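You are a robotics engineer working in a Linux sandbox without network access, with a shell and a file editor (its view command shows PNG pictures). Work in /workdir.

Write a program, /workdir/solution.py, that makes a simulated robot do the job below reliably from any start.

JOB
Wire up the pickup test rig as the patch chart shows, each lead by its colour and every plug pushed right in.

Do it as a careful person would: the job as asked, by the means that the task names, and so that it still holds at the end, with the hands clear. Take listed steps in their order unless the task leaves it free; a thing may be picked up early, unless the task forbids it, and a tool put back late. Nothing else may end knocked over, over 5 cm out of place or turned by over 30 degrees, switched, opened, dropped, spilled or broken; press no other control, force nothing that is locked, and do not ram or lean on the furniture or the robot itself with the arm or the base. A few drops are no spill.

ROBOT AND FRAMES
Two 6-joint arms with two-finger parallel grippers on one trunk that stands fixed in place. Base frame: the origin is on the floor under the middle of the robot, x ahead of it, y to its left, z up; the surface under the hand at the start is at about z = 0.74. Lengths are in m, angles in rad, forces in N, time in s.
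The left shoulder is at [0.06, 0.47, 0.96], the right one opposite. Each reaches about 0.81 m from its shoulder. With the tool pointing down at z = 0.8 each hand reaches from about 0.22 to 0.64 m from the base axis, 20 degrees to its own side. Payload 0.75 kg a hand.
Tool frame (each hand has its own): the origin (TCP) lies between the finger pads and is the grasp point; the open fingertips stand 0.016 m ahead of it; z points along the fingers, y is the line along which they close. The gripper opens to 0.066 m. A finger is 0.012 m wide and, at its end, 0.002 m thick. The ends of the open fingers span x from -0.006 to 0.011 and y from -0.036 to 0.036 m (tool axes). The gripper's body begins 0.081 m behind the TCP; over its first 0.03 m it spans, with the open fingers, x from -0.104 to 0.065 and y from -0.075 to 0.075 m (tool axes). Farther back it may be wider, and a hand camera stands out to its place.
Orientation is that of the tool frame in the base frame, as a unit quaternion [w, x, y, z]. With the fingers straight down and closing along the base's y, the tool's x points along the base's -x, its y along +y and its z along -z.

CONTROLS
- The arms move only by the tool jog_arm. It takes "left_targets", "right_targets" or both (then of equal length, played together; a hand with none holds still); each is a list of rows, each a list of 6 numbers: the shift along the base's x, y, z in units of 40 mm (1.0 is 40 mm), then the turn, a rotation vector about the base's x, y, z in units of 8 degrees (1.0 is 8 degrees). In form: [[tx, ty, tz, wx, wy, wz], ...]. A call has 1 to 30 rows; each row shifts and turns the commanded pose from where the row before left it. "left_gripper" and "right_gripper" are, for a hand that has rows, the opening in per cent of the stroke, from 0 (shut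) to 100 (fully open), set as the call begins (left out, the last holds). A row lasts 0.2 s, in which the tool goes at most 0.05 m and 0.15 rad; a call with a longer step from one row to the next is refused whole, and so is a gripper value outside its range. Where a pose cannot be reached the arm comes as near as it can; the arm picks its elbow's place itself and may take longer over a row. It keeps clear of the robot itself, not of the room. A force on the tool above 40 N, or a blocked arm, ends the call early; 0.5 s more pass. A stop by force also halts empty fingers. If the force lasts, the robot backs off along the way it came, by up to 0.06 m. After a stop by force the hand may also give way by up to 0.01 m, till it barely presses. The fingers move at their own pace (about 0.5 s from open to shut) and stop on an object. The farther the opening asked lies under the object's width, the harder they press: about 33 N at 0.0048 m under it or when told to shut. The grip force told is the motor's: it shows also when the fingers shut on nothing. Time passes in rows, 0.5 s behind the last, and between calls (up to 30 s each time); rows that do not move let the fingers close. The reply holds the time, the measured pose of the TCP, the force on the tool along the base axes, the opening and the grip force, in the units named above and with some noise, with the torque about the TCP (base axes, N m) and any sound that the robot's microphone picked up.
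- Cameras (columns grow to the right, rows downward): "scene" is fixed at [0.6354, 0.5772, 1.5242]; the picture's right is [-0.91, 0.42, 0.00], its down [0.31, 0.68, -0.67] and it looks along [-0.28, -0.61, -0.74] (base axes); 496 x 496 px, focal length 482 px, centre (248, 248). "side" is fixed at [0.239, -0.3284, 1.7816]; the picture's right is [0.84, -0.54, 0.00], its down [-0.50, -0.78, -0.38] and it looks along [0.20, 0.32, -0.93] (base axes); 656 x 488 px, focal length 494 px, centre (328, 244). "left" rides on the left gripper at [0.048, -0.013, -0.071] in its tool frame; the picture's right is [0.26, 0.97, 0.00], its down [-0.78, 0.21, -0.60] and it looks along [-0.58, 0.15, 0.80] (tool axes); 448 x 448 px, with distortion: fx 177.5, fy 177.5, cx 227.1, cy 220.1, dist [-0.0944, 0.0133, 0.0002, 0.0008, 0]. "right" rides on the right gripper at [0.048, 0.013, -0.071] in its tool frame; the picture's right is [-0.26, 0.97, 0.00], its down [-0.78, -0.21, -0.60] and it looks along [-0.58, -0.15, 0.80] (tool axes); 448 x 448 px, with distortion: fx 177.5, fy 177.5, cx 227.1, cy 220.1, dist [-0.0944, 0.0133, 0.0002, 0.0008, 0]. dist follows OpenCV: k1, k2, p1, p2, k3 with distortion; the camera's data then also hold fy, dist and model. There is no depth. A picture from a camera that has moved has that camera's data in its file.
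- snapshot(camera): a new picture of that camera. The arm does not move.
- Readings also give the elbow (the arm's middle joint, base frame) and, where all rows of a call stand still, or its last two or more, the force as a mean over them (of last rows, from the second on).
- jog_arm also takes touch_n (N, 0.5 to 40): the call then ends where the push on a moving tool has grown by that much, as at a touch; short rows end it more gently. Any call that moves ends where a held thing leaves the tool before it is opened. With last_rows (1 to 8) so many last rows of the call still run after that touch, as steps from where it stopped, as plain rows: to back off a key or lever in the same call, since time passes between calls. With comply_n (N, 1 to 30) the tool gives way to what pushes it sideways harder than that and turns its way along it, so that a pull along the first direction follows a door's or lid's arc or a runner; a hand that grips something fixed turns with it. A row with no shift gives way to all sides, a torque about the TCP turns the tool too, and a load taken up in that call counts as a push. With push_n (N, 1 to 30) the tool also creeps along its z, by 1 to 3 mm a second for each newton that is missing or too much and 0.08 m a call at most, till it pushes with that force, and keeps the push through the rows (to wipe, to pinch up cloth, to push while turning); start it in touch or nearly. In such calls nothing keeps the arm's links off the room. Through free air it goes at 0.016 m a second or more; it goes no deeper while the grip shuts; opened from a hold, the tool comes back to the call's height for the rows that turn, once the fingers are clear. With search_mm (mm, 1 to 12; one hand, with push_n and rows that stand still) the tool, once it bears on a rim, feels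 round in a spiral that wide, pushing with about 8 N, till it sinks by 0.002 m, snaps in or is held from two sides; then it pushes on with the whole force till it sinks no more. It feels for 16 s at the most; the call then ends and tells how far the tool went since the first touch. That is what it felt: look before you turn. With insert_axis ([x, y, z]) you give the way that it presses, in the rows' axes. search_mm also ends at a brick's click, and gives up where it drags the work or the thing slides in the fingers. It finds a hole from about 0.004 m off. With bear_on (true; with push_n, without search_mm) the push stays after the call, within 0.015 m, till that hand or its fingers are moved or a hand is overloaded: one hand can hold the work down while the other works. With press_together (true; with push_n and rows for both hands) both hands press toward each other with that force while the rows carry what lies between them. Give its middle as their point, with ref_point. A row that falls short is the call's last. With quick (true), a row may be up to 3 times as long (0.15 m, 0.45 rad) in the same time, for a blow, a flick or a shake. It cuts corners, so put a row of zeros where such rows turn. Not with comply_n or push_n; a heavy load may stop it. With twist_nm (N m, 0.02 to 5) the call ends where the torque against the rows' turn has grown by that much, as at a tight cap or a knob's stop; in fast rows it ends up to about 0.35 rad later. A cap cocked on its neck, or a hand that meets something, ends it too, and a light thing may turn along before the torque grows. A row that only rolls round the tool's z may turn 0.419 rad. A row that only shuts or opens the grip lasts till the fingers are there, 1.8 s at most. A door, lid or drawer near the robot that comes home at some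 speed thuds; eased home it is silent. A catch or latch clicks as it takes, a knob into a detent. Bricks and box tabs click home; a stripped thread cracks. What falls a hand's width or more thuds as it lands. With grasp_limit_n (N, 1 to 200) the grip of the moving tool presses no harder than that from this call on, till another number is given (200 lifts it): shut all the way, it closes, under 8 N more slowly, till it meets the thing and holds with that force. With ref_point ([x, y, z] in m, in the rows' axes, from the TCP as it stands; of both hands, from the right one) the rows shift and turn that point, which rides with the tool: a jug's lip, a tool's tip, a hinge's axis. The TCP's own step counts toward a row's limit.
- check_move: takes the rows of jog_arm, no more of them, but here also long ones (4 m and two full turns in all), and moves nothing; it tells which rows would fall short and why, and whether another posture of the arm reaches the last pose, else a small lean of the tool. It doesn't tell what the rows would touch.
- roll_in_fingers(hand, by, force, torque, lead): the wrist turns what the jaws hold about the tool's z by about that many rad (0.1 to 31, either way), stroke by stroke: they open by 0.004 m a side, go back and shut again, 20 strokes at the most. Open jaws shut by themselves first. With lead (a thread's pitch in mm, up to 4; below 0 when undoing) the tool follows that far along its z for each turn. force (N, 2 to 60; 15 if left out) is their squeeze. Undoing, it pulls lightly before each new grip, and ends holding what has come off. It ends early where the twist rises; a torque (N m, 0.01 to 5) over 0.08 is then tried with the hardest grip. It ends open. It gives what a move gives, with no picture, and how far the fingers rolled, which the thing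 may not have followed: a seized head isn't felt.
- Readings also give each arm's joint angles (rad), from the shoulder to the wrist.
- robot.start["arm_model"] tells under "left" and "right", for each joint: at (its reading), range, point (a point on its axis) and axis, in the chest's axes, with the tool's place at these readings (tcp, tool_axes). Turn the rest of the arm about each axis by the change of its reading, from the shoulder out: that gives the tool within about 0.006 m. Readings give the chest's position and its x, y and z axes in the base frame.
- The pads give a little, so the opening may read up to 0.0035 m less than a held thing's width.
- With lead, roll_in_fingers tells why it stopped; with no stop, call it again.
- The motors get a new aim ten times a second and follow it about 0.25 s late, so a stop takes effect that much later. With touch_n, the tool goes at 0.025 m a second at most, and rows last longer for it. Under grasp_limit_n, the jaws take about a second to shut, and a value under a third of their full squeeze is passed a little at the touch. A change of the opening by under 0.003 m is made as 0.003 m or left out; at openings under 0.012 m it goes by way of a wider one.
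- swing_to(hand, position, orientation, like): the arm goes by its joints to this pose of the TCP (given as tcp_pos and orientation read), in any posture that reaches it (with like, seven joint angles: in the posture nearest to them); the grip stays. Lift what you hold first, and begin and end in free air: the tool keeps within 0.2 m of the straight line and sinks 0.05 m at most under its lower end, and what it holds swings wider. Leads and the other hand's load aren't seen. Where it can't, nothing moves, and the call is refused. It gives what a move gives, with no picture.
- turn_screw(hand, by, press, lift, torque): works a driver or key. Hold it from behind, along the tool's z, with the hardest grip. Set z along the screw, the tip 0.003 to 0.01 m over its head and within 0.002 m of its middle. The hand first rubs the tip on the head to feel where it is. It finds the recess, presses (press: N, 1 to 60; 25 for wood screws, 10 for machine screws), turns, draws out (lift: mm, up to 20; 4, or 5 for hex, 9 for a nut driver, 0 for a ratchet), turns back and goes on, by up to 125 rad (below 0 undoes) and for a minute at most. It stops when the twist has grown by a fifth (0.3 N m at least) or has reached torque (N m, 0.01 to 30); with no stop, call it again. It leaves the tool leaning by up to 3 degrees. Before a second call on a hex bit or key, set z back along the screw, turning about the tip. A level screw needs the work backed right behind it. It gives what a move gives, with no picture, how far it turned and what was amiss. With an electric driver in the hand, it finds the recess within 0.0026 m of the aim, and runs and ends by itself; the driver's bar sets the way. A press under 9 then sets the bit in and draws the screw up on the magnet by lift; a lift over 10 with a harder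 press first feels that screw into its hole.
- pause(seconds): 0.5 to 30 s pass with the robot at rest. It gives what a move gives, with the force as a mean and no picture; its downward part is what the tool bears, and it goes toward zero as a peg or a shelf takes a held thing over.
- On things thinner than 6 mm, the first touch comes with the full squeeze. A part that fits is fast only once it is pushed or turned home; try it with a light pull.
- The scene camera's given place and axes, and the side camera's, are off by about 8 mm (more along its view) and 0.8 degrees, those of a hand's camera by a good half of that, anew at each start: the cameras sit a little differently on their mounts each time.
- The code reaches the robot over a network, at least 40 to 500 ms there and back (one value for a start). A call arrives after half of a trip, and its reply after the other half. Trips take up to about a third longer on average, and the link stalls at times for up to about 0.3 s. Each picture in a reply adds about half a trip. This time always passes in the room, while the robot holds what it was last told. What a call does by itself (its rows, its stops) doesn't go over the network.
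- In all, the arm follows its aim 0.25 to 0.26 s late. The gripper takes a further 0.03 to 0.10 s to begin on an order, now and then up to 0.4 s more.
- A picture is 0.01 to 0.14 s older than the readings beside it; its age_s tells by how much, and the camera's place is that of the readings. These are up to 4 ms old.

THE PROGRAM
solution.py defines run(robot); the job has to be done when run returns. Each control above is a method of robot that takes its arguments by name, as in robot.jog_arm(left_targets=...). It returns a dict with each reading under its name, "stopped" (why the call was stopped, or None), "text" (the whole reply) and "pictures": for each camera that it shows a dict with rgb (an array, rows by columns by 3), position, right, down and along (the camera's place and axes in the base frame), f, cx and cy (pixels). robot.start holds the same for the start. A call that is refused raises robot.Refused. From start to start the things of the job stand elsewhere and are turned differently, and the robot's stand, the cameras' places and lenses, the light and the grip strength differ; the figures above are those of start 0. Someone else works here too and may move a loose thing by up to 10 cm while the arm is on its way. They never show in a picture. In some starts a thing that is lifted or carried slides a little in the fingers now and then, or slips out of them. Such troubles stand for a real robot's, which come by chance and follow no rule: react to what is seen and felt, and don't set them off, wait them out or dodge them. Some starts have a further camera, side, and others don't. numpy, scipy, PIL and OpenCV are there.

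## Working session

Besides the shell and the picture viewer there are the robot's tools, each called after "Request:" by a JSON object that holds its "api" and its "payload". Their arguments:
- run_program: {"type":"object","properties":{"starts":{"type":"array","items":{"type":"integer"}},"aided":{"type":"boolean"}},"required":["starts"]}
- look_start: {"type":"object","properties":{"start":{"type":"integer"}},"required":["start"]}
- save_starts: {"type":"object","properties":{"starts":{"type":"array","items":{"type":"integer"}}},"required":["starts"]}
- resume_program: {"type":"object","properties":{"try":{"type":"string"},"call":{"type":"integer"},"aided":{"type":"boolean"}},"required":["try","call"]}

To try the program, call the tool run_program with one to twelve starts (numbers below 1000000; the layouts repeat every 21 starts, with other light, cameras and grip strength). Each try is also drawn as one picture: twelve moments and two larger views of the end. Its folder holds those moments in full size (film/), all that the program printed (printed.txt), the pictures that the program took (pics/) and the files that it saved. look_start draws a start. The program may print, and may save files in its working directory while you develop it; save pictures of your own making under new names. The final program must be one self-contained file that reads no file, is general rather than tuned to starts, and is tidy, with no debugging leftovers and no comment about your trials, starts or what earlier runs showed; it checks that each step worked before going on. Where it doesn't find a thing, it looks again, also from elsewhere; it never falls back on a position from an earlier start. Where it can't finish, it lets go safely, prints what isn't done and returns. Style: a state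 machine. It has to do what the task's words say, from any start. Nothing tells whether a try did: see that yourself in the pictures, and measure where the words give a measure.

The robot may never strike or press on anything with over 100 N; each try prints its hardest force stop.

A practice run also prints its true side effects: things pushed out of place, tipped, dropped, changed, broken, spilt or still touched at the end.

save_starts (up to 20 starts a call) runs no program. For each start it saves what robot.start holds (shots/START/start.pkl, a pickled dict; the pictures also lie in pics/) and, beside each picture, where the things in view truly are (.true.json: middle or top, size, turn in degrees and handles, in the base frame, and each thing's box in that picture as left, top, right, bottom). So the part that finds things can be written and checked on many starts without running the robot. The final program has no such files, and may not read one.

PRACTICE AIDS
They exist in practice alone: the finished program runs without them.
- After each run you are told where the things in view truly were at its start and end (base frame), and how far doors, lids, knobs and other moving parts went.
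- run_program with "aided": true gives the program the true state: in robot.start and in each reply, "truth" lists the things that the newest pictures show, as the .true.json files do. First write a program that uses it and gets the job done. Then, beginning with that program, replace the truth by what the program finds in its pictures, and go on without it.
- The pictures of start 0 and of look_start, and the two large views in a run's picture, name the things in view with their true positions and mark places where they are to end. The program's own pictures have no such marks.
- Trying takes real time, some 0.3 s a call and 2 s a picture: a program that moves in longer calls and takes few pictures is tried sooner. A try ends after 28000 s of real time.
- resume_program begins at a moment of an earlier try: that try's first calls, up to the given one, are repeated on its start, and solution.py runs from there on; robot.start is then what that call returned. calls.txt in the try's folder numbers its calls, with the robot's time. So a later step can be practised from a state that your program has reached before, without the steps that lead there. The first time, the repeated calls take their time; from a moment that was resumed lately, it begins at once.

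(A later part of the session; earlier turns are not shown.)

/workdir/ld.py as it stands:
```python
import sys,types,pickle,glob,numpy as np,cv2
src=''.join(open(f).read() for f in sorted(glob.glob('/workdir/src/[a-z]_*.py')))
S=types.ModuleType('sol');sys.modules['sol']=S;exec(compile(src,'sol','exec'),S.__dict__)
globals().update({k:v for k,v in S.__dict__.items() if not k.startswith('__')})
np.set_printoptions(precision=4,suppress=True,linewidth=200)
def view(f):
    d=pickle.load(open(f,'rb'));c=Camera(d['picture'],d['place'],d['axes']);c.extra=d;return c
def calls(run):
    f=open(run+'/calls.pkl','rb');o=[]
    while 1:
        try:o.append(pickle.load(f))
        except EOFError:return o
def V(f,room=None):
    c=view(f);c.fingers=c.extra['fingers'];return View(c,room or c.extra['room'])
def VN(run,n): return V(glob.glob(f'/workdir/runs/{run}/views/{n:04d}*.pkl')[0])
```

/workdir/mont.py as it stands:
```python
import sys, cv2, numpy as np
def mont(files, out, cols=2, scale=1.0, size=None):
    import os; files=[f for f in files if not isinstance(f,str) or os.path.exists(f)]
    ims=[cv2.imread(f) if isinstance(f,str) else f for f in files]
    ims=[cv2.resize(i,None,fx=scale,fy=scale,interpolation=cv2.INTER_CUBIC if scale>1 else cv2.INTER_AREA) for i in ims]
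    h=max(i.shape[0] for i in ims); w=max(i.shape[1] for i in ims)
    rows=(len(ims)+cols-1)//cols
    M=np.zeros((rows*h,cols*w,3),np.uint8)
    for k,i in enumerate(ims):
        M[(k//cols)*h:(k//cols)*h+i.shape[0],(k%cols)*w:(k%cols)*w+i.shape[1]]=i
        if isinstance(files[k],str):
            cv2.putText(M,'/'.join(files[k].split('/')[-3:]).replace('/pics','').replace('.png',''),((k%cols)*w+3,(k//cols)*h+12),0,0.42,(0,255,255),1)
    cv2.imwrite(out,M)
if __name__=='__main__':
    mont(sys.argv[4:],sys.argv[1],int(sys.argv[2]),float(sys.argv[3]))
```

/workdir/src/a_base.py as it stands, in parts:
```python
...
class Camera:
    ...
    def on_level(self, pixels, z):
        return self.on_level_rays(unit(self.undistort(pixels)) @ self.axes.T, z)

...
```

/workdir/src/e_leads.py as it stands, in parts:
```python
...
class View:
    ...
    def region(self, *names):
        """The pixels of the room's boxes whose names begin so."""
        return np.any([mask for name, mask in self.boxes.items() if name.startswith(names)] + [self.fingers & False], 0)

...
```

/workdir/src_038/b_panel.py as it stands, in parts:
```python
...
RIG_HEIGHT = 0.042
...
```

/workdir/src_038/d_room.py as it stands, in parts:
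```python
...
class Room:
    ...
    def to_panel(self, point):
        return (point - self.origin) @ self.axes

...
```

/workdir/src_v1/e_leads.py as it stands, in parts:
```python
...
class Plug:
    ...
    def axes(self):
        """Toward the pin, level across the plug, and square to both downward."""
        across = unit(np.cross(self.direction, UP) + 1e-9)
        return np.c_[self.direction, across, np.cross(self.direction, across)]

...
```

View /tmp/m.png

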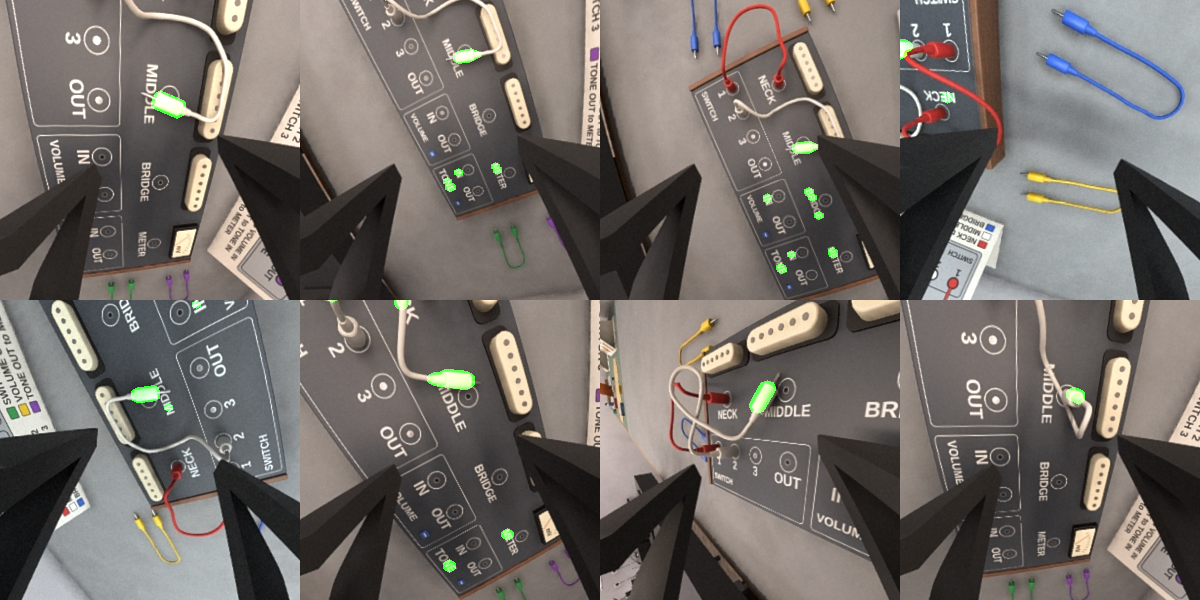

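```bash
cd /workdir; ls; wc -l src/*.py; cat t56.py; grep -n "broad_white\|lightness" -r src
```

```text
L.sh
ba.py
cam.py
crop.py
e.py
e2.py
e3.py
ed.py
exp1.py
exp2.py
exp3.py
exp4.py
explib.py
final.py
final_038.py
fr.py
fr2.py
gp.py
kfit.py
kin.py
last.sh
lay.py
ld.py
lg.sh
lib.py
m.png
mk.sh
mock.py
model.pkl
mont.py
p1.py
p2.py
p3.py
p4.py
p5.py
p6.py
p7.py
panel0.py
panel1.py
pics
rigview.py
rod.py
rod2.py
rod3.py
runs
sd.py
shots
sm.py
sm.sh
solution.py
src
src_025
src_028
src_029
src_030
src_031
src_032
src_037
src_038
src_v1
start0
t.png
t1.py
t10.py
t11.py
t12.py
t2.py
t20.py
t21.py
t22.py
t23.py
t24.py
t3.py
t30.py
t31.py
t32.py
t33.py
t34.py
t35.py
t36.py
t37.py
t38.py
t39.py
t4.py
t40.py
t41.py
t42.py
t43.py
t44.py
t45.py
t46.py
t47.py
t48.py
t49.py
t5.py
t50.py
t51.py
t52.py
t53.py
t54.py
t55.py
t56.py
t6.py
t7.py
t8.py
t9.py
tr.py
undef.py
unused.py
v
views.pkl
zoom.py
   138 src/a_base.py
   153 src/b_panel.py
   397 src/c_arm.py
   151 src/d_room.py
    82 src/dev.py
   373 src/e_leads.py
    52 src/f_chart.py
   321 src/g_plans.py
   705 src/h_job.py
  2372 total
from ld import *
from mont import mont
S.say=lambda *a:None
fs=[glob.glob(f'runs/042_start63/views/{n:04d}*.pkl')[0] for n in (453,455,457,464,466)]+[glob.glob(f'runs/039_start63/views/{n:04d}*.pkl')[0] for n in (300,302,343)]
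ims=[]
for f in fs:
    v=V(f);print(f[5:],[(np.round(v.room.to_panel(p.middle)*1000).tolist(),round(p.score,2)) for p in Job.free_plugs(None,v,'white')])
    im=v.camera.rgb[...,::-1].copy();im[v.broad_white,1]=255;ims.append(im[40:340,70:370])
mont(ims,'/tmp/m.png',4,1)
v1,v2=V(fs[3]),V(fs[4])
for p in Job.free_plugs(None,v2,'white')[:2]:
    q=spatial_plug([v1,v2],'white',p.middle,v1.room.table);print(np.round(v1.room.to_panel(q.middle)*1000),q.score,q.dip)
n=0;bad=[]
for f in sorted(glob.glob('runs/039_start*/views/*white_find*.pkl'))[::2]+sorted(glob.glob('runs/039_start*/views/*survey*.pkl'))[::3]:
    if 'start63' in f or 'start60' in f: continue
    v=V(f);n+=1;k=int((v.broad_white&v.printed&~v.region(*[s for s in v.plugged if v.plugged[s]=='white'])).sum())
    if k>10: bad.append((f[9:],k))
print(n,bad)
src/e_leads.py:69:            return plugged | self.hidden | self.printed & ~self.broad_white | self.shaded
src/e_leads.py:73:    def broad_white(self):
src/e_leads.py:77:        cores = cv2.erode(self.lightness * self.inner_panel, disc) > 0.3
src/e_leads.py:81:    def lightness(self):
src/e_leads.py:100:                score = (self.lightness - 0.06) / 0.28 * np.clip((0.09 - self.saturation) / 0.04, 0, 1)
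```

```bash
cd /workdir; cat src/e_leads.py; head -30 src/a_base.py
```

```text
# ---------------------------------------------------------------- the leads
# Along a plug, from the middle of its barrel toward the pin.

PIN_TIP, PLUG_TAIL, PLUG_RADIUS, PIN_LENGTH = 0.026, -0.022, 0.006, 0.014
CORD_RADIUS = 0.002
PLUG_PARTS = ((-0.012, 0.012, PLUG_RADIUS), (-0.017, -0.012, 0.0036), (-0.023, -0.017, 0.003))
PIN = (0.012, PIN_TIP - 0.002, 0.0016)
HUES = {"red": (2, 0.3), "yellow": (49, 0.26), "green": (132, 0.23), "blue": (-136, 0.26), "purple": (-84, 0.16)}


def outline_mask(camera, points, grow=0):
    mask = np.zeros(camera.rgb.shape[:2], np.uint8)
    points = points[(points - camera.place) @ camera.axes[:, 2] > 0.01]
    if len(points) > 2:
        hull = cv2.convexHull(camera.project(points).clip(-2000, 2000).round().astype(np.int32))
        cv2.fillConvexPoly(mask, hull, 1)
    return cv2.dilate(mask, np.ones((2 * grow + 1,) * 2, np.uint8)) > 0


def box_mask(eye, rays, middle, axes, half):
    """Which of the rays from eye meet a box."""
    near, far = 0, np.inf
    for axis, size in zip(axes.T, half):
        pace = 1 / (rays @ axis + 1e-12)
        centre, reach = (middle - eye) @ axis * pace, size * abs(pace)
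        near, far = np.maximum(near, centre - reach), np.minimum(far, centre + reach)
    return near < far


class View:
    """A hand's picture, balanced on the grey table, with a map of each lead's colour."""

    def __init__(self, camera, room):
        self.camera, self.maps = camera, {}
        self.height = camera.place[2] - room.table
        rays = camera.all_rays()
        ground = camera.on_level_rays(rays, room.table)
        x, y, _ = room.to_panel(camera.on_level_rays(rays, room.origin[2])).astype(np.float32).transpose(2, 0, 1)
        self.printed = cv2.remap(PRINT_MARGIN, 239.5 - 1000 * y, 149.5 - 1000 * x, cv2.INTER_NEAREST) > 0
        self.fingers = outline_mask(camera, camera.fingers[0], 1) | outline_mask(camera, camera.fingers[1], 1)
        shut = norm(camera.fingers[0][0] - camera.fingers[1][0]) < 0.016
        self.shaded = outline_mask(camera, np.vstack(camera.fingers), 1) & shut
        self.room, self.plugged = room, dict(room.plugged)
        self.boxes = {name: box_mask(camera.place, rays, middle, axes, half + 0.003 * (name != "rig"))
                      for name, (middle, axes, half) in room.hard.boxes.items() if name != "table"}
        self.hidden = self.region("pickups", "chart", "foot", "stand", "trimmer")
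        self.panel = self.region("rig")
        self.rise = RIG_HEIGHT * self.panel * np.where((abs(x) < RIG_HALF[0]) & (abs(y) < RIG_HALF[1]), 1, 0.25)
        inner = (abs(x) < RIG_HALF[0] - 0.003) & (abs(y) < RIG_HALF[1] - 0.012)
        self.inner_panel = self.panel & inner & ~self.hidden & ~self.fingers
        self.on_table = (rays[..., 2] < -0.2) & (abs(ground[..., :2] - (0.55, -0.05)) < (0.33, 0.6)).all(-1)
        rgb = cv2.GaussianBlur(camera.rgb.astype(np.float32), (0, 0), 0.7)
        grey = self.on_table & ~(self.hidden | self.panel | self.fingers)
        grey = rgb[grey if grey.sum() > 500 else ~self.fingers]
        self.grey = float(np.median(grey))
        self.rgb = rgb / np.median((grey + 1) / (grey + 1).mean(1, keepdims=True), 0)
        share = self.rgb / (self.rgb.sum(-1, keepdims=True) + 0.15 * self.grey)
        chroma = share @ np.array([1, -0.5 + 0.866j, -0.5 - 0.866j])
        self.hue, self.saturation = np.angle(chroma), abs(chroma)

    def region(self, *names):
        """The pixels of the room's boxes whose names begin so."""
        return np.any([mask for name, mask in self.boxes.items() if name.startswith(names)] + [self.fingers & False], 0)

    def decoys(self, colour):
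        """The pixels where something other than a loose plug has this colour."""
        plugged = self.region(*(name for name in self.plugged if self.plugged[name] == colour))
        if colour == "white":
            return plugged | self.hidden | self.printed & ~self.broad_white | self.shaded
        return plugged | self.region(*{"blue": ["trimmer"], "yellow": ["pickups"]}.get(colour, ()))

    @cached_property
    def broad_white(self):
        """The pixels in and round white spots on the panel that are broader than any stroke of its print."""
        pixel = max(self.height - RIG_HEIGHT, 0.05) / self.camera.focal[0]
        disc = cv2.getStructuringElement(cv2.MORPH_ELLIPSE, (2 * int(np.clip(0.0035 / pixel, 2, 7)) + 1,) * 2)
        cores = cv2.erode(self.lightness * self.inner_panel, disc) > 0.3
        return cv2.dilate(cores.astype(np.uint8), disc, iterations=2) > 0

    @cached_property
    def lightness(self):
        """The logarithm of how much lighter each pixel is than the table round it; on the dark rig, half of that."""
        light = np.log((self.rgb.mean(-1) + 1) / (self.grey + 1)).astype(np.float32)
        size = int(np.clip(0.022 * self.camera.focal[0] / self.height, 15, 45))

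        def above(ground, contrast):
            for _ in range(3):
                sums = cv2.blur(cv2.blur(np.dstack([light * ground, ground]), (size, size)), (size, size))
                excess = (light - sums[..., 0] / (sums[..., 1] + 0.02)) / contrast
                ground = ground & (excess < 0.13)
            return excess

        table = (light > np.where(self.fingers, -0.35, -0.6)) & (self.saturation < 0.05) & ~self.panel & ~self.hidden
        return np.where(self.inner_panel, above(self.inner_panel & ~self.printed, 2), above(table, 1))

    def colour_map(self, colour):
        """From 0 to 1, how much each pixel looks like this lead."""
        if colour not in self.maps:
            if colour == "white":
                score = (self.lightness - 0.06) / 0.28 * np.clip((0.09 - self.saturation) / 0.04, 0, 1)
            else:
                hue, saturation = HUES[colour]
                off = np.degrees(abs(wrap(self.hue - rad(hue))))
                score = (self.saturation / saturation - 0.15) / 0.7 * np.clip((17 - off) / 7, 0, 1)
            self.maps[colour] = (np.clip(score, 0, 1) * ~self.decoys(colour)).astype(np.float32)
        return self.maps[colour]

    def evidence(self, colour):
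        """The colour's map, and as a second channel the weight of each pixel: none where something else covers it."""
        if (colour, "weighted") not in self.maps:
            others = sum(self.colour_map(other) for other in HUES if other != colour)
            weight = np.clip(1 - 2 * others, 0, 1) * ~self.decoys(colour)
            self.maps[colour, "weighted"] = np.dstack([self.colour_map(colour), weight]).astype(np.float32)
        return self.maps[colour, "weighted"]

    def clutter(self, points):
        """How much of the leads' colours there is at these points, from 0 to 1."""
        maps = [self.colour_map(colour) for colour in (*HUES, "white")]
        return float(sum(self.camera.sample(points[None], image) for image in maps).mean())

    def cord_beside(self, colour, hole, yaw):
        """How far to the left of a socket a cord lies on the panel, for a hand that faces yaw."""
        offsets = np.arange(-0.03, 0.0301, 0.001)
        heights = np.array([0.001, 0.003, 0.005])
        points = hole + offsets[:, None] * heading(yaw + np.pi / 2) + heights[:, None, None] * UP
        profile = np.convolve(self.camera.sample(points, self.colour_map(colour)).mean(0), np.ones(3) / 3, "same")
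        return min(offsets[profile > np.median(profile) + 0.45], key=abs, default=np.inf)

    def signal(self, colour):
        """A picture in which a plug of this colour is bright."""
        if colour == "white":
            return self.rgb.mean(-1)
        return self.rgb @ np.cos(rad(HUES[colour][0] - np.array([0, 120, 240])))

    def gap(self, colour, hole):
        """How high over its socket the lower edge of a standing plug's barrel shows; 0 behind another lead's cord."""
        toward = self.camera.place - hole
        bearing = np.arctan2(toward[1], toward[0])
        rim = [hole + PLUG_RADIUS * heading(bearing + turn) for turn in np.linspace(-0.9, 0.9, 11)]
        heights = np.arange(-0.002, 0.013, 0.00025)
        pixels = self.camera.project(rim + heights[:, None, None] * UP)
        profile = np.median(map_coordinates(self.signal(colour), pixels.T[::-1], order=1), axis=0)
        rises = np.array([profile[k + 8:k + 18].min() - profile[k] for k in range(len(heights) - 18)])
        first = np.argmax(rises > 0.5 * rises.max())
        edge = first + rises[first:first + 7].argmax()
        others = sum(self.colour_map(other) for other in HUES if other != colour)
        hidden = colour != "white" and map_coordinates(others, pixels[edge].T[::-1], order=1).mean() > 0.3
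        return 0 if hidden else max(heights[edge], 0)

    def shows_barrel(self, colour, hole):
        """Whether a barrel stands over a socket: two upright edges, with little change from bottom to top between."""
        side = unit(np.cross(self.camera.place - hole, UP))
        across, heights = np.linspace(-0.009, 0.009, 37)[:, None], np.linspace(0.007, 0.021, 15)[:, None, None]
        patch = np.log(self.camera.sample(hole + across * side + heights * UP, self.rgb.astype(np.float32)) + 5)
        steps, core = np.median(abs(patch[:, 3:] - patch[:, :-3]).max(-1), axis=0), patch[:, 11:26]
        change = np.percentile(abs(core - np.median(core, axis=0)).max(-1).mean(1), 60)
        say('barrel', round(float(min(steps[2:8].max(), steps[-8:-2].max()) - change), 2))
        return min(steps[2:8].max(), steps[-8:-2].max()) - change > (-0.1 if colour == "white" else 0.05)

    def blobs(self, colour):
        """Where this colour is as thick as a barrel, as points at the height of a lying plug; thickest first."""
        room, mask = self.room, (self.colour_map(colour) > 0.45) & ~self.region("chart", "stand")
        mask = cv2.morphologyEx(mask.astype(np.uint8), cv2.MORPH_CLOSE, np.ones((3, 3), np.uint8))
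        radius = cv2.GaussianBlur(cv2.distanceTransform(mask, cv2.DIST_L2, 5), (0, 0), 1)
        thickest = radius == cv2.dilate(radius, np.ones((7, 7), np.uint8))
        peaks = np.argwhere(thickest & (radius > 1.5) & (self.on_table | self.panel))
        found = []
        for i, j in peaks:
            point = self.camera.on_level([j, i], room.table + PLUG_RADIUS + self.rise[i, j])
            depth = (point - self.camera.place) @ self.camera.axes[:, 2]
            found.append((radius[i, j] * depth / self.camera.focal[0], point))
        points = []
        for thickness, point in sorted(found, key=lambda blob: -blob[0]):
            if 0.0032 < thickness < 0.02 and all(norm(point - other) > 0.015 for other in points):
                points.append(point)
        return points

    def cord_pieces(self, colour, plugs):
        """Straight pieces of a cord that lies on the table round its plugs."""
        x, y, _ = plugs[0].middle
        points = plane_grid(x - 0.16, x + 0.16, y - 0.16, y + 0.16, self.room.table + CORD_RADIUS, 0.001)
        seen = self.camera.sample(points, self.colour_map(colour) * ~self.panel) * self.camera.sees(points)
        angles, turns = rad(np.arange(0, 180, 10)), []
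        offsets = plane_grid(-0.012, 0.012, -0.012, 0.012, 0, 0.001)
        for angle in angles:
            along, across = abs(offsets @ heading(angle)), abs(offsets @ heading(angle + np.pi / 2))
            core, flanks = (along < 0.009) & (across < 0.0015), (along < 0.009) & (abs(across - 0.006) < 0.002)
            turns.append(cv2.filter2D(seen.astype(np.float32), -1, core / core.sum() - 2 * flanks / flanks.sum()))
        scores, pieces = np.max(turns, 0), []
        for i, j in sorted(np.argwhere(scores > 0.4), key=lambda cell: -scores[tuple(cell)]):
            middle = points[i, j] + (PLUG_RADIUS - CORD_RADIUS) * UP
            if all(norm(middle - other.middle) > 0.02 for other in pieces + plugs):
                angle = angles[np.argmax([turn[i, j] for turn in turns])]
                pieces.append(CordPiece(middle, heading(angle), scores[i, j]))
        return pieces

    def likeness(self, colour, middles, directions, step):
        """For each of many poses of a plug, how well its outline correlates with the colour's map."""
        sight = middles - self.camera.place
        blur = (0.7 * norm(sight, axis=1) / self.camera.focal[0] + 0.2 * step)[:, None, None]
        sight = unit(sight)
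        side = unit(np.cross(sight, directions))
        cosine = (sight * directions).sum(1)[:, None, None]
        sine = np.sqrt(np.maximum(1 - cosine ** 2, 1e-4))
        u = np.arange(-0.011, 0.01101, step)[None, :, None]
        ends = -0.0225 * sine - 0.004 * abs(cosine), 0.02 * sine + 0.01 * abs(cosine)
        v = np.linspace(*ends, int(0.046 / step), axis=2)[..., 0]
        outside = np.min([np.maximum(abs(u) - r, abs(v - (a + b) / 2 * sine) - (b - a) / 2 * sine
                                     - abs(cosine) * np.sqrt(np.maximum(r * r - u * u, 0)))
                          for a, b, r in PLUG_PARTS + (PIN,) * (colour == "white")], 0)
        model = np.clip(0.5 - outside / (3 * blur), 0, 1).reshape(len(middles), -1)
        depth = np.clip(v / sine, PLUG_TAIL, 0.012) * cosine
        points = middles[:, None, None] + sum(length[..., None] * way[:, None, None] for length, way in
                                              ((u, side), (v, np.cross(side, sight)), (depth, sight)))
        seen, weight = self.camera.sample(points.reshape(len(middles), -1, 3), self.evidence(colour)).transpose(2, 0, 1)
        total = weight.sum(1, keepdims=True) + 1e-6
        seen, model = (a - (a * weight).sum(1, keepdims=True) / total for a in (seen, model))
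        spread = ((seen * seen + 0.01) * weight).sum(1) * (model * model * weight).sum(1)
        return (seen * model * weight).sum(1) / np.sqrt(spread + 1e-9) * np.minimum(weight.mean(1) / 0.4, 1)

    def edges(self, colour, plug):
        """Rays to the two straight edges of a plug's barrel, and on which side of it each one is."""
        camera, sight = self.camera, plug.middle - self.camera.place
        side, pixel = unit(np.cross(plug.direction, sight)), norm(sight) / camera.focal[0]
        signs, along = (a.ravel() for a in np.meshgrid((-1, 1), np.linspace(-0.0095, 0.0095, 14)))
        signal, steps = self.signal(colour), np.linspace(-3, 3, 25) * pixel
        radii = np.full(len(signs), PLUG_RADIUS)
        for _ in range(3):
            points = plug.at(along[:, None, None]) + (signs[:, None] * (radii[:, None] + steps))[..., None] * side
            profile = map_coordinates(signal, camera.project(points).T[::-1], order=1).T
            fall = np.maximum(-np.gradient(profile, axis=1), 0)
            weights = fall ** 3 * np.exp(-(steps / (2.5 * pixel)) ** 2) + 1e-9
            radii = radii + (weights * steps).sum(1) / weights.sum(1)
        strength = fall.max(1)
        good = (strength > 0.35 * np.median(strength)) & (abs(radii - PLUG_RADIUS) < 0.0008 + pixel)
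        return unit(plug.at(along[:, None]) + (signs * radii)[:, None] * side - camera.place)[good], signs[good]


class Plug:
    """The middle of a plug's barrel, the way that its pin points, and how well the pictures bear that out.

    Its axes point toward the pin, across it as the fingers are to close (level, unless given) and away from the hand.
    least_width is the fingers' opening on it, behind how far it is behind its lead's plug, and rolls from how many
    sides it may be taken (None for all).
    """

    least_width, behind, rolls = 0.008, 0.0, None

    def __init__(self, middle, direction, score=0.0, across=None):
        self.middle, self.direction, self.score = middle, direction, score
        away = unit(np.cross(direction, np.cross(direction, UP) + 1e-9 if across is None else across))
        self.axes = np.c_[direction, np.cross(away, direction), away]

    def rolled(self, angle):
        return type(self)(self.middle, self.direction, self.score, self.axes @ (0, np.cos(angle), np.sin(angle)))

    def in_frame(self, origin, axes):
        return type(self)((self.middle - origin) @ axes, self.direction @ axes, self.score, self.axes[:, 1] @ axes)

    def out_of_frame(self, origin, axes):
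        return self.in_frame(-origin @ axes, axes.T)

    @property
    def yaw(self):
        return np.arctan2(self.direction[1], self.direction[0])

    @property
    def dip(self):
        return -np.arcsin(self.direction[2])

    def at(self, along):
        return self.middle + along * self.direction

    def refined(self, views, colour, spread, rounds=6):
        """The best-fitting pose nearby; spread holds the shifts along the plug's axes, its swing and its dip."""
        random, axes = np.random.default_rng(0), self.axes
        mean, root = np.zeros(5), np.diag(spread)
        for _ in range(rounds):
            trials = mean + random.standard_normal((80, 5)) @ root
            trials[0] = mean
            middles = self.middle + trials[:, :3] @ axes.T
            directions = unit(self.direction + trials[:, 3:] @ axes[:, 1:].T)
            scores = np.mean([view.likeness(colour, middles, directions, 0.0012) for view in views], 0)
            best = trials[np.argsort(-scores)[:12]]
            root = np.linalg.qr(np.r_[(best - best.mean(0)) / 3, 0.35 * root], "r")
            mean = best.mean(0)
        direction = unit(self.direction + axes[:, 1:] @ mean[3:])
        return Plug(self.middle + axes @ mean[:3], direction, scores.max(), axes[:, 1])

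    def sharpened(self, views, colour):
        """The same plug with its axis fitted to the edges of its barrel."""
        edges = [(view.camera.place, *view.edges(colour, self)) for view in views]

        def changed(x):
            across = self.axes[:, 1:]
            return Plug(self.middle + across @ x[:2], unit(self.direction + across @ x[2:4]), self.score, across[:, 0])

        def residuals(x):
            plug = changed(x)
            return np.concatenate([unit(np.cross(plug.direction, rays)) @ (eye - plug.middle) - signs * radius
                                   for (eye, rays, signs), radius in zip(edges, PLUG_RADIUS + x[4:])])

        zero = np.zeros(4 + len(views))
        spread = [0.001, 0.001, 0.08, 0.08] + [0.0005] * len(views)
        return changed(robust_fit(residuals, zero, zero, spread, (5e-4, 3e-4, 2e-4, 2e-4))[0])


class CordPiece(Plug):
    """A piece of cord by which to take a lead, posed like a plug that lay there."""

    least_width, rolls = 0.0008, 1


class TracedPiece(CordPiece):
    """A piece of cord some way behind its plug, which may stand in the air."""

    behind, rolls = 0.06, None


def traced_pieces(views, colour, plug, room):
    """Follows the cord from a plug's tail through the views, and returns pieces of it."""
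    random, step = np.random.default_rng(0), 0.008
    maps = [cv2.blur(view.colour_map(colour), (3, 3)) for view in views]
    paths, seen, costs = plug.at(PLUG_TAIL + np.array([[[step], [0]]])), np.zeros((1, 0)), np.zeros(1)
    for _ in range(10):
        paths, seen, costs = (np.repeat(each, 3000 // len(each), 0) for each in (paths, seen, costs))
        bends = 0.25 * random.standard_normal((len(paths), 3))
        ends = paths[:, -1] + step * unit(unit(paths[:, -1] - paths[:, -2]) + bends)
        shown = np.min([view.camera.sample(ends[None], image)[0] for view, image in zip(views, maps)], 0)
        costs += 1.5 * (bends ** 2).sum(1) - shown
        best = np.argsort(costs)[:100]
        paths, seen, costs = np.hstack([paths, ends[:, None]])[best], np.c_[seen, shown][best], costs[best]
    pieces = []
    for k in (3, 5, 7):
        before, point, after = paths[0, k:k + 3]
        if seen[0, k - 1] > 0.3 and seen[0, :k + 1].mean() > 0.4:
            height = max(point[2] - 0.003, room.level(point) + PLUG_RADIUS + 0.001)
            pieces.append(TracedPiece(np.r_[point[:2], height], unit(before - after), 1 - 0.045 * (k - 3)))
    say('traced', np.round(seen[0], 1), [np.round(room.to_panel(p.middle) * 1000) for p in pieces])
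    return pieces


def best_pose(views, colour, middles, directions):
    middles, directions = (np.array(column) for column in zip(*product(middles, directions)))
    scores = np.mean([view.likeness(colour, middles, directions, 0.0022) for view in views], 0)
    return Plug(middles[scores.argmax()], directions[scores.argmax()], scores.max())


def either_way(plug, *fit):
    """Refines a plug as it is and turned end for end, and returns the better."""
    best = max(plug.refined(*fit), Plug(plug.at(-0.003), -plug.direction).refined(*fit), key=lambda each: each.score)
    return Plug(best.middle, best.direction, best.score)


def lying_plug(view, colour, point):
    """The plug that best fits a blob of one view, taken to lie flat."""
    middles = point + 0.005 * np.array([(0, 0, 0), (1, 0, 0), (-1, 0, 0), (0, 1, 0), (0, -1, 0)])
    plug = best_pose([view], colour, middles, [heading(k * np.pi / 12) for k in range(24)])
    return either_way(plug, [view], colour, (0.003, 0.002, 0, 0.12, 0), 4)


def spatial_plug(views, colour, point, table):
    """The plug that best fits a blob of the last view in all the views, however it lies or hangs."""
    eye = views[-1].camera.place
    heights = np.arange(table + 0.003, min(table + 0.13, eye[2] - 0.06), 0.003)
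    line = eye + (point - eye) * ((heights - eye[2]) / (point[2] - eye[2]))[:, None]
    thick = np.min([view.camera.sample(line[None], cv2.blur(view.colour_map(colour), (7, 7)))[0] for view in views], 0)
    directions = [np.cos(dip) * heading(yaw) - np.sin(dip) * UP for dip in rad([-20, 0, 20, 40, 60, 80])
                  for yaw in np.linspace(0, 2 * np.pi, int(20 * np.cos(dip)) + 2)[1:]]
    plug = best_pose(views, colour, line[np.argsort(-thick)[:8]], directions)
    return either_way(plug, views, colour, (0.003, 0.002, 0.003, 0.15, 0.2), 7)


"""Wires up the pickup test rig as its patch chart shows."""
from collections import Counter, defaultdict
from copy import deepcopy
from functools import lru_cache
from functools import cached_property
from itertools import combinations, islice, product

import cv2
import numpy as np
from scipy.ndimage import map_coordinates
from scipy.optimize import least_squares
from scipy.spatial.transform import Rotation

# ---------------------------------------------------------------- geometry

UP = np.array([0.0, 0.0, 1.0])
rad = np.radians
norm = np.linalg.norm


def rot(vector):
    return cv2.Rodrigues(np.asarray(vector, float))[0]


def rotvec(matrix):
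    return Rotation.from_matrix(matrix).as_rotvec()


def rot_y(angle):
    c, s = np.cos(angle), np.sin(angle)
```

```bash
cd /workdir; python3 - <<'E'
import re
p='src/a_base.py';s=open(p).read()
s=s.replace("from functools import lru_cache\nfrom functools import cached_property\n","from functools import cached_property, lru_cache\n");open(p,'w').write(s)
E
cat > t57.py <<'E'
from ld import *
S.say=lambda *a:None
def comps(v):
    pixel = max(v.height - RIG_HEIGHT, 0.05) / v.camera.focal[0]
    disc = cv2.getStructuringElement(cv2.MORPH_ELLIPSE, (2 * int(np.clip(0.0035 / pixel, 2, 7)) + 1,) * 2)
    er=cv2.erode(v.lightness * v.inner_panel, disc)
    n,lab,st,ce=cv2.connectedComponentsWithStats((er>0.3).astype(np.uint8))
    pl=v.region(*[s for s in v.plugged if v.plugged[s]=='white'])
    out=[]
    for k in range(1,n):
        if pl[lab==k].mean()>0.5: continue
        p=v.camera.on_level(ce[k],v.room.origin[2]); d=(p-v.camera.place)@v.camera.axes[:,2]
        out.append((np.round(v.room.to_panel(p)*1000)[:2].tolist(),int(st[k,4]),round(float(st[k,4]*(d/v.camera.focal[0])**2*1e6)),round(float(er[lab==k].max()),2),round(float(d),2),disc.shape[0]))
    return out
for n in (453,455,457,464,466):
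    f=glob.glob(f'runs/042_start63/views/{n:04d}*.pkl')[0];print(f[5:],comps(V(f)))
for f in sorted(glob.glob('runs/039_start*/views/*white_find*.pkl'))[::2]+sorted(glob.glob('runs/039_start*/views/*survey*.pkl'))[::3]:
    if 'start63' in f or 'start60' in f: continue
    c=comps(V(f))
    if c: print(f[9:],c)
E
timeout 200 python3 t57.py
```

```text
042_start63/views/0453_white_find.pkl [([29.0, 43.0], 202, 169, 0.56, 0.16, 7)]
042_start63/views/0455_white_find.pkl [([28.0, 45.0], 96, 156, 0.49, 0.23, 5), ([10.0, -120.0], 1, 3, 0.3, 0.29, 5), ([11.0, -128.0], 2, 6, 0.34, 0.3, 5), ([-51.0, -106.0], 1, 3, 0.34, 0.3, 5), ([-76.0, -114.0], 1, 3, 0.34, 0.31, 5), ([-76.0, -125.0], 6, 19, 0.35, 0.31, 5)]
042_start63/views/0457_white_find.pkl [([28.0, 44.0], 73, 147, 0.51, 0.25, 5), ([11.0, -20.0], 4, 9, 0.3, 0.26, 5), ([-51.0, -5.0], 3, 7, 0.33, 0.27, 5), ([12.0, -29.0], 1, 2, 0.31, 0.26, 5), ([12.0, -59.0], 2, 4, 0.31, 0.26, 5), ([11.0, -126.0], 5, 12, 0.35, 0.27, 5), ([-51.0, -106.0], 1, 3, 0.36, 0.28, 5), ([-76.0, -125.0], 5, 13, 0.35, 0.29, 5)]
042_start63/views/0464_white_find.pkl [([-30.0, 46.0], 13, 12, 0.38, 0.17, 7), ([11.0, -22.0], 2, 3, 0.33, 0.2, 7), ([10.0, 67.0], 1, 1, 0.31, 0.19, 7), ([11.0, 152.0], 1, 1, 0.31, 0.18, 7), ([30.0, 32.0], 90, 122, 0.53, 0.21, 7)]
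042_start63/views/0466_white_find_across.pkl [([-75.0, -28.0], 3, 2, 0.32, 0.13, 5), ([-76.0, -23.0], 1, 1, 0.32, 0.13, 5), ([-53.0, -13.0], 2, 1, 0.35, 0.14, 5), ([-49.0, -7.0], 1, 1, 0.32, 0.14, 5), ([29.0, 44.0], 162, 195, 0.58, 0.19, 5), ([11.0, 67.0], 1, 1, 0.3, 0.2, 5)]
start57/views/0178_white_find.pkl [([-77.0, -21.0], 1, 1, 0.34, 0.13, 9)]
start61/views/0213_white_find.pkl [([30.0, 96.0], 228, 163, 0.51, 0.15, 7)]
start65/views/0145_white_find.pkl [([-0.0, 181.0], 10, 3, 0.36, 0.09, 9), ([-3.0, 179.0], 1, 0, 0.36, 0.09, 9), ([-4.0, 178.0], 1, 0, 0.35, 0.09, 9), ([-5.0, 178.0], 1, 0, 0.31, 0.09, 9), ([-17.0, 169.0], 2, 1, 0.32, 0.1, 9), ([-19.0, 168.0], 1, 0, 0.33, 0.1, 9), ([-20.0, 167.0], 1, 0, 0.31, 0.1, 9), ([-23.0, 166.0], 1, 0, 0.3, 0.1, 9), ([-24.0, 165.0], 1, 0, 0.31, 0.1, 9), ([-27.0, 162.0], 9, 3, 0.4, 0.1, 9), ([-30.0, 161.0], 1, 0, 0.35, 0.1, 9), ([-32.0, 159.0], 7, 2, 0.41, 0.1, 9), ([-34.0, 157.0], 1, 0, 0.34, 0.1, 9), ([-35.0, 156.0], 1, 0, 0.32, 0.1, 9), ([-37.0, 156.0], 1, 0, 0.3, 0.1, 9), ([-40.0, 154.0], 1, 0, 0.33, 0.1, 9)]
start68/views/0160_white_find_across.pkl [([-61.0, 129.0], 56, 34, 0.41, 0.14, 13)]
start68/views/0235_white_find_across.pkl [([2.0, 147.0], 3, 1, 0.31, 0.11, 7), ([-5.0, 148.0], 5, 2, 0.31, 0.12, 7)]
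start58/views/0044_None_survey.pkl [([-74.0, 162.0], 9, 7, 0.35, 0.16, 7), ([-74.0, 168.0], 3, 2, 0.3, 0.16, 7), ([13.0, 146.0], 1, 1, 0.31, 0.21, 7)]
start59/views/0041_None_survey.pkl [([8.0, -122.0], 1, 1, 0.32, 0.14, 7)]
start61/views/0044_None_survey.pkl [([-76.0, 166.0], 1, 1, 0.3, 0.15, 7)]
start64/views/0044_None_survey.pkl [([-76.0, 166.0], 4, 3, 0.32, 0.15, 7), ([-77.0, 168.0], 1, 1, 0.32, 0.15, 7), ([-77.0, 171.0], 3, 2, 0.32, 0.15, 7), ([9.0, 154.0], 1, 1, 0.31, 0.19, 7)]
```

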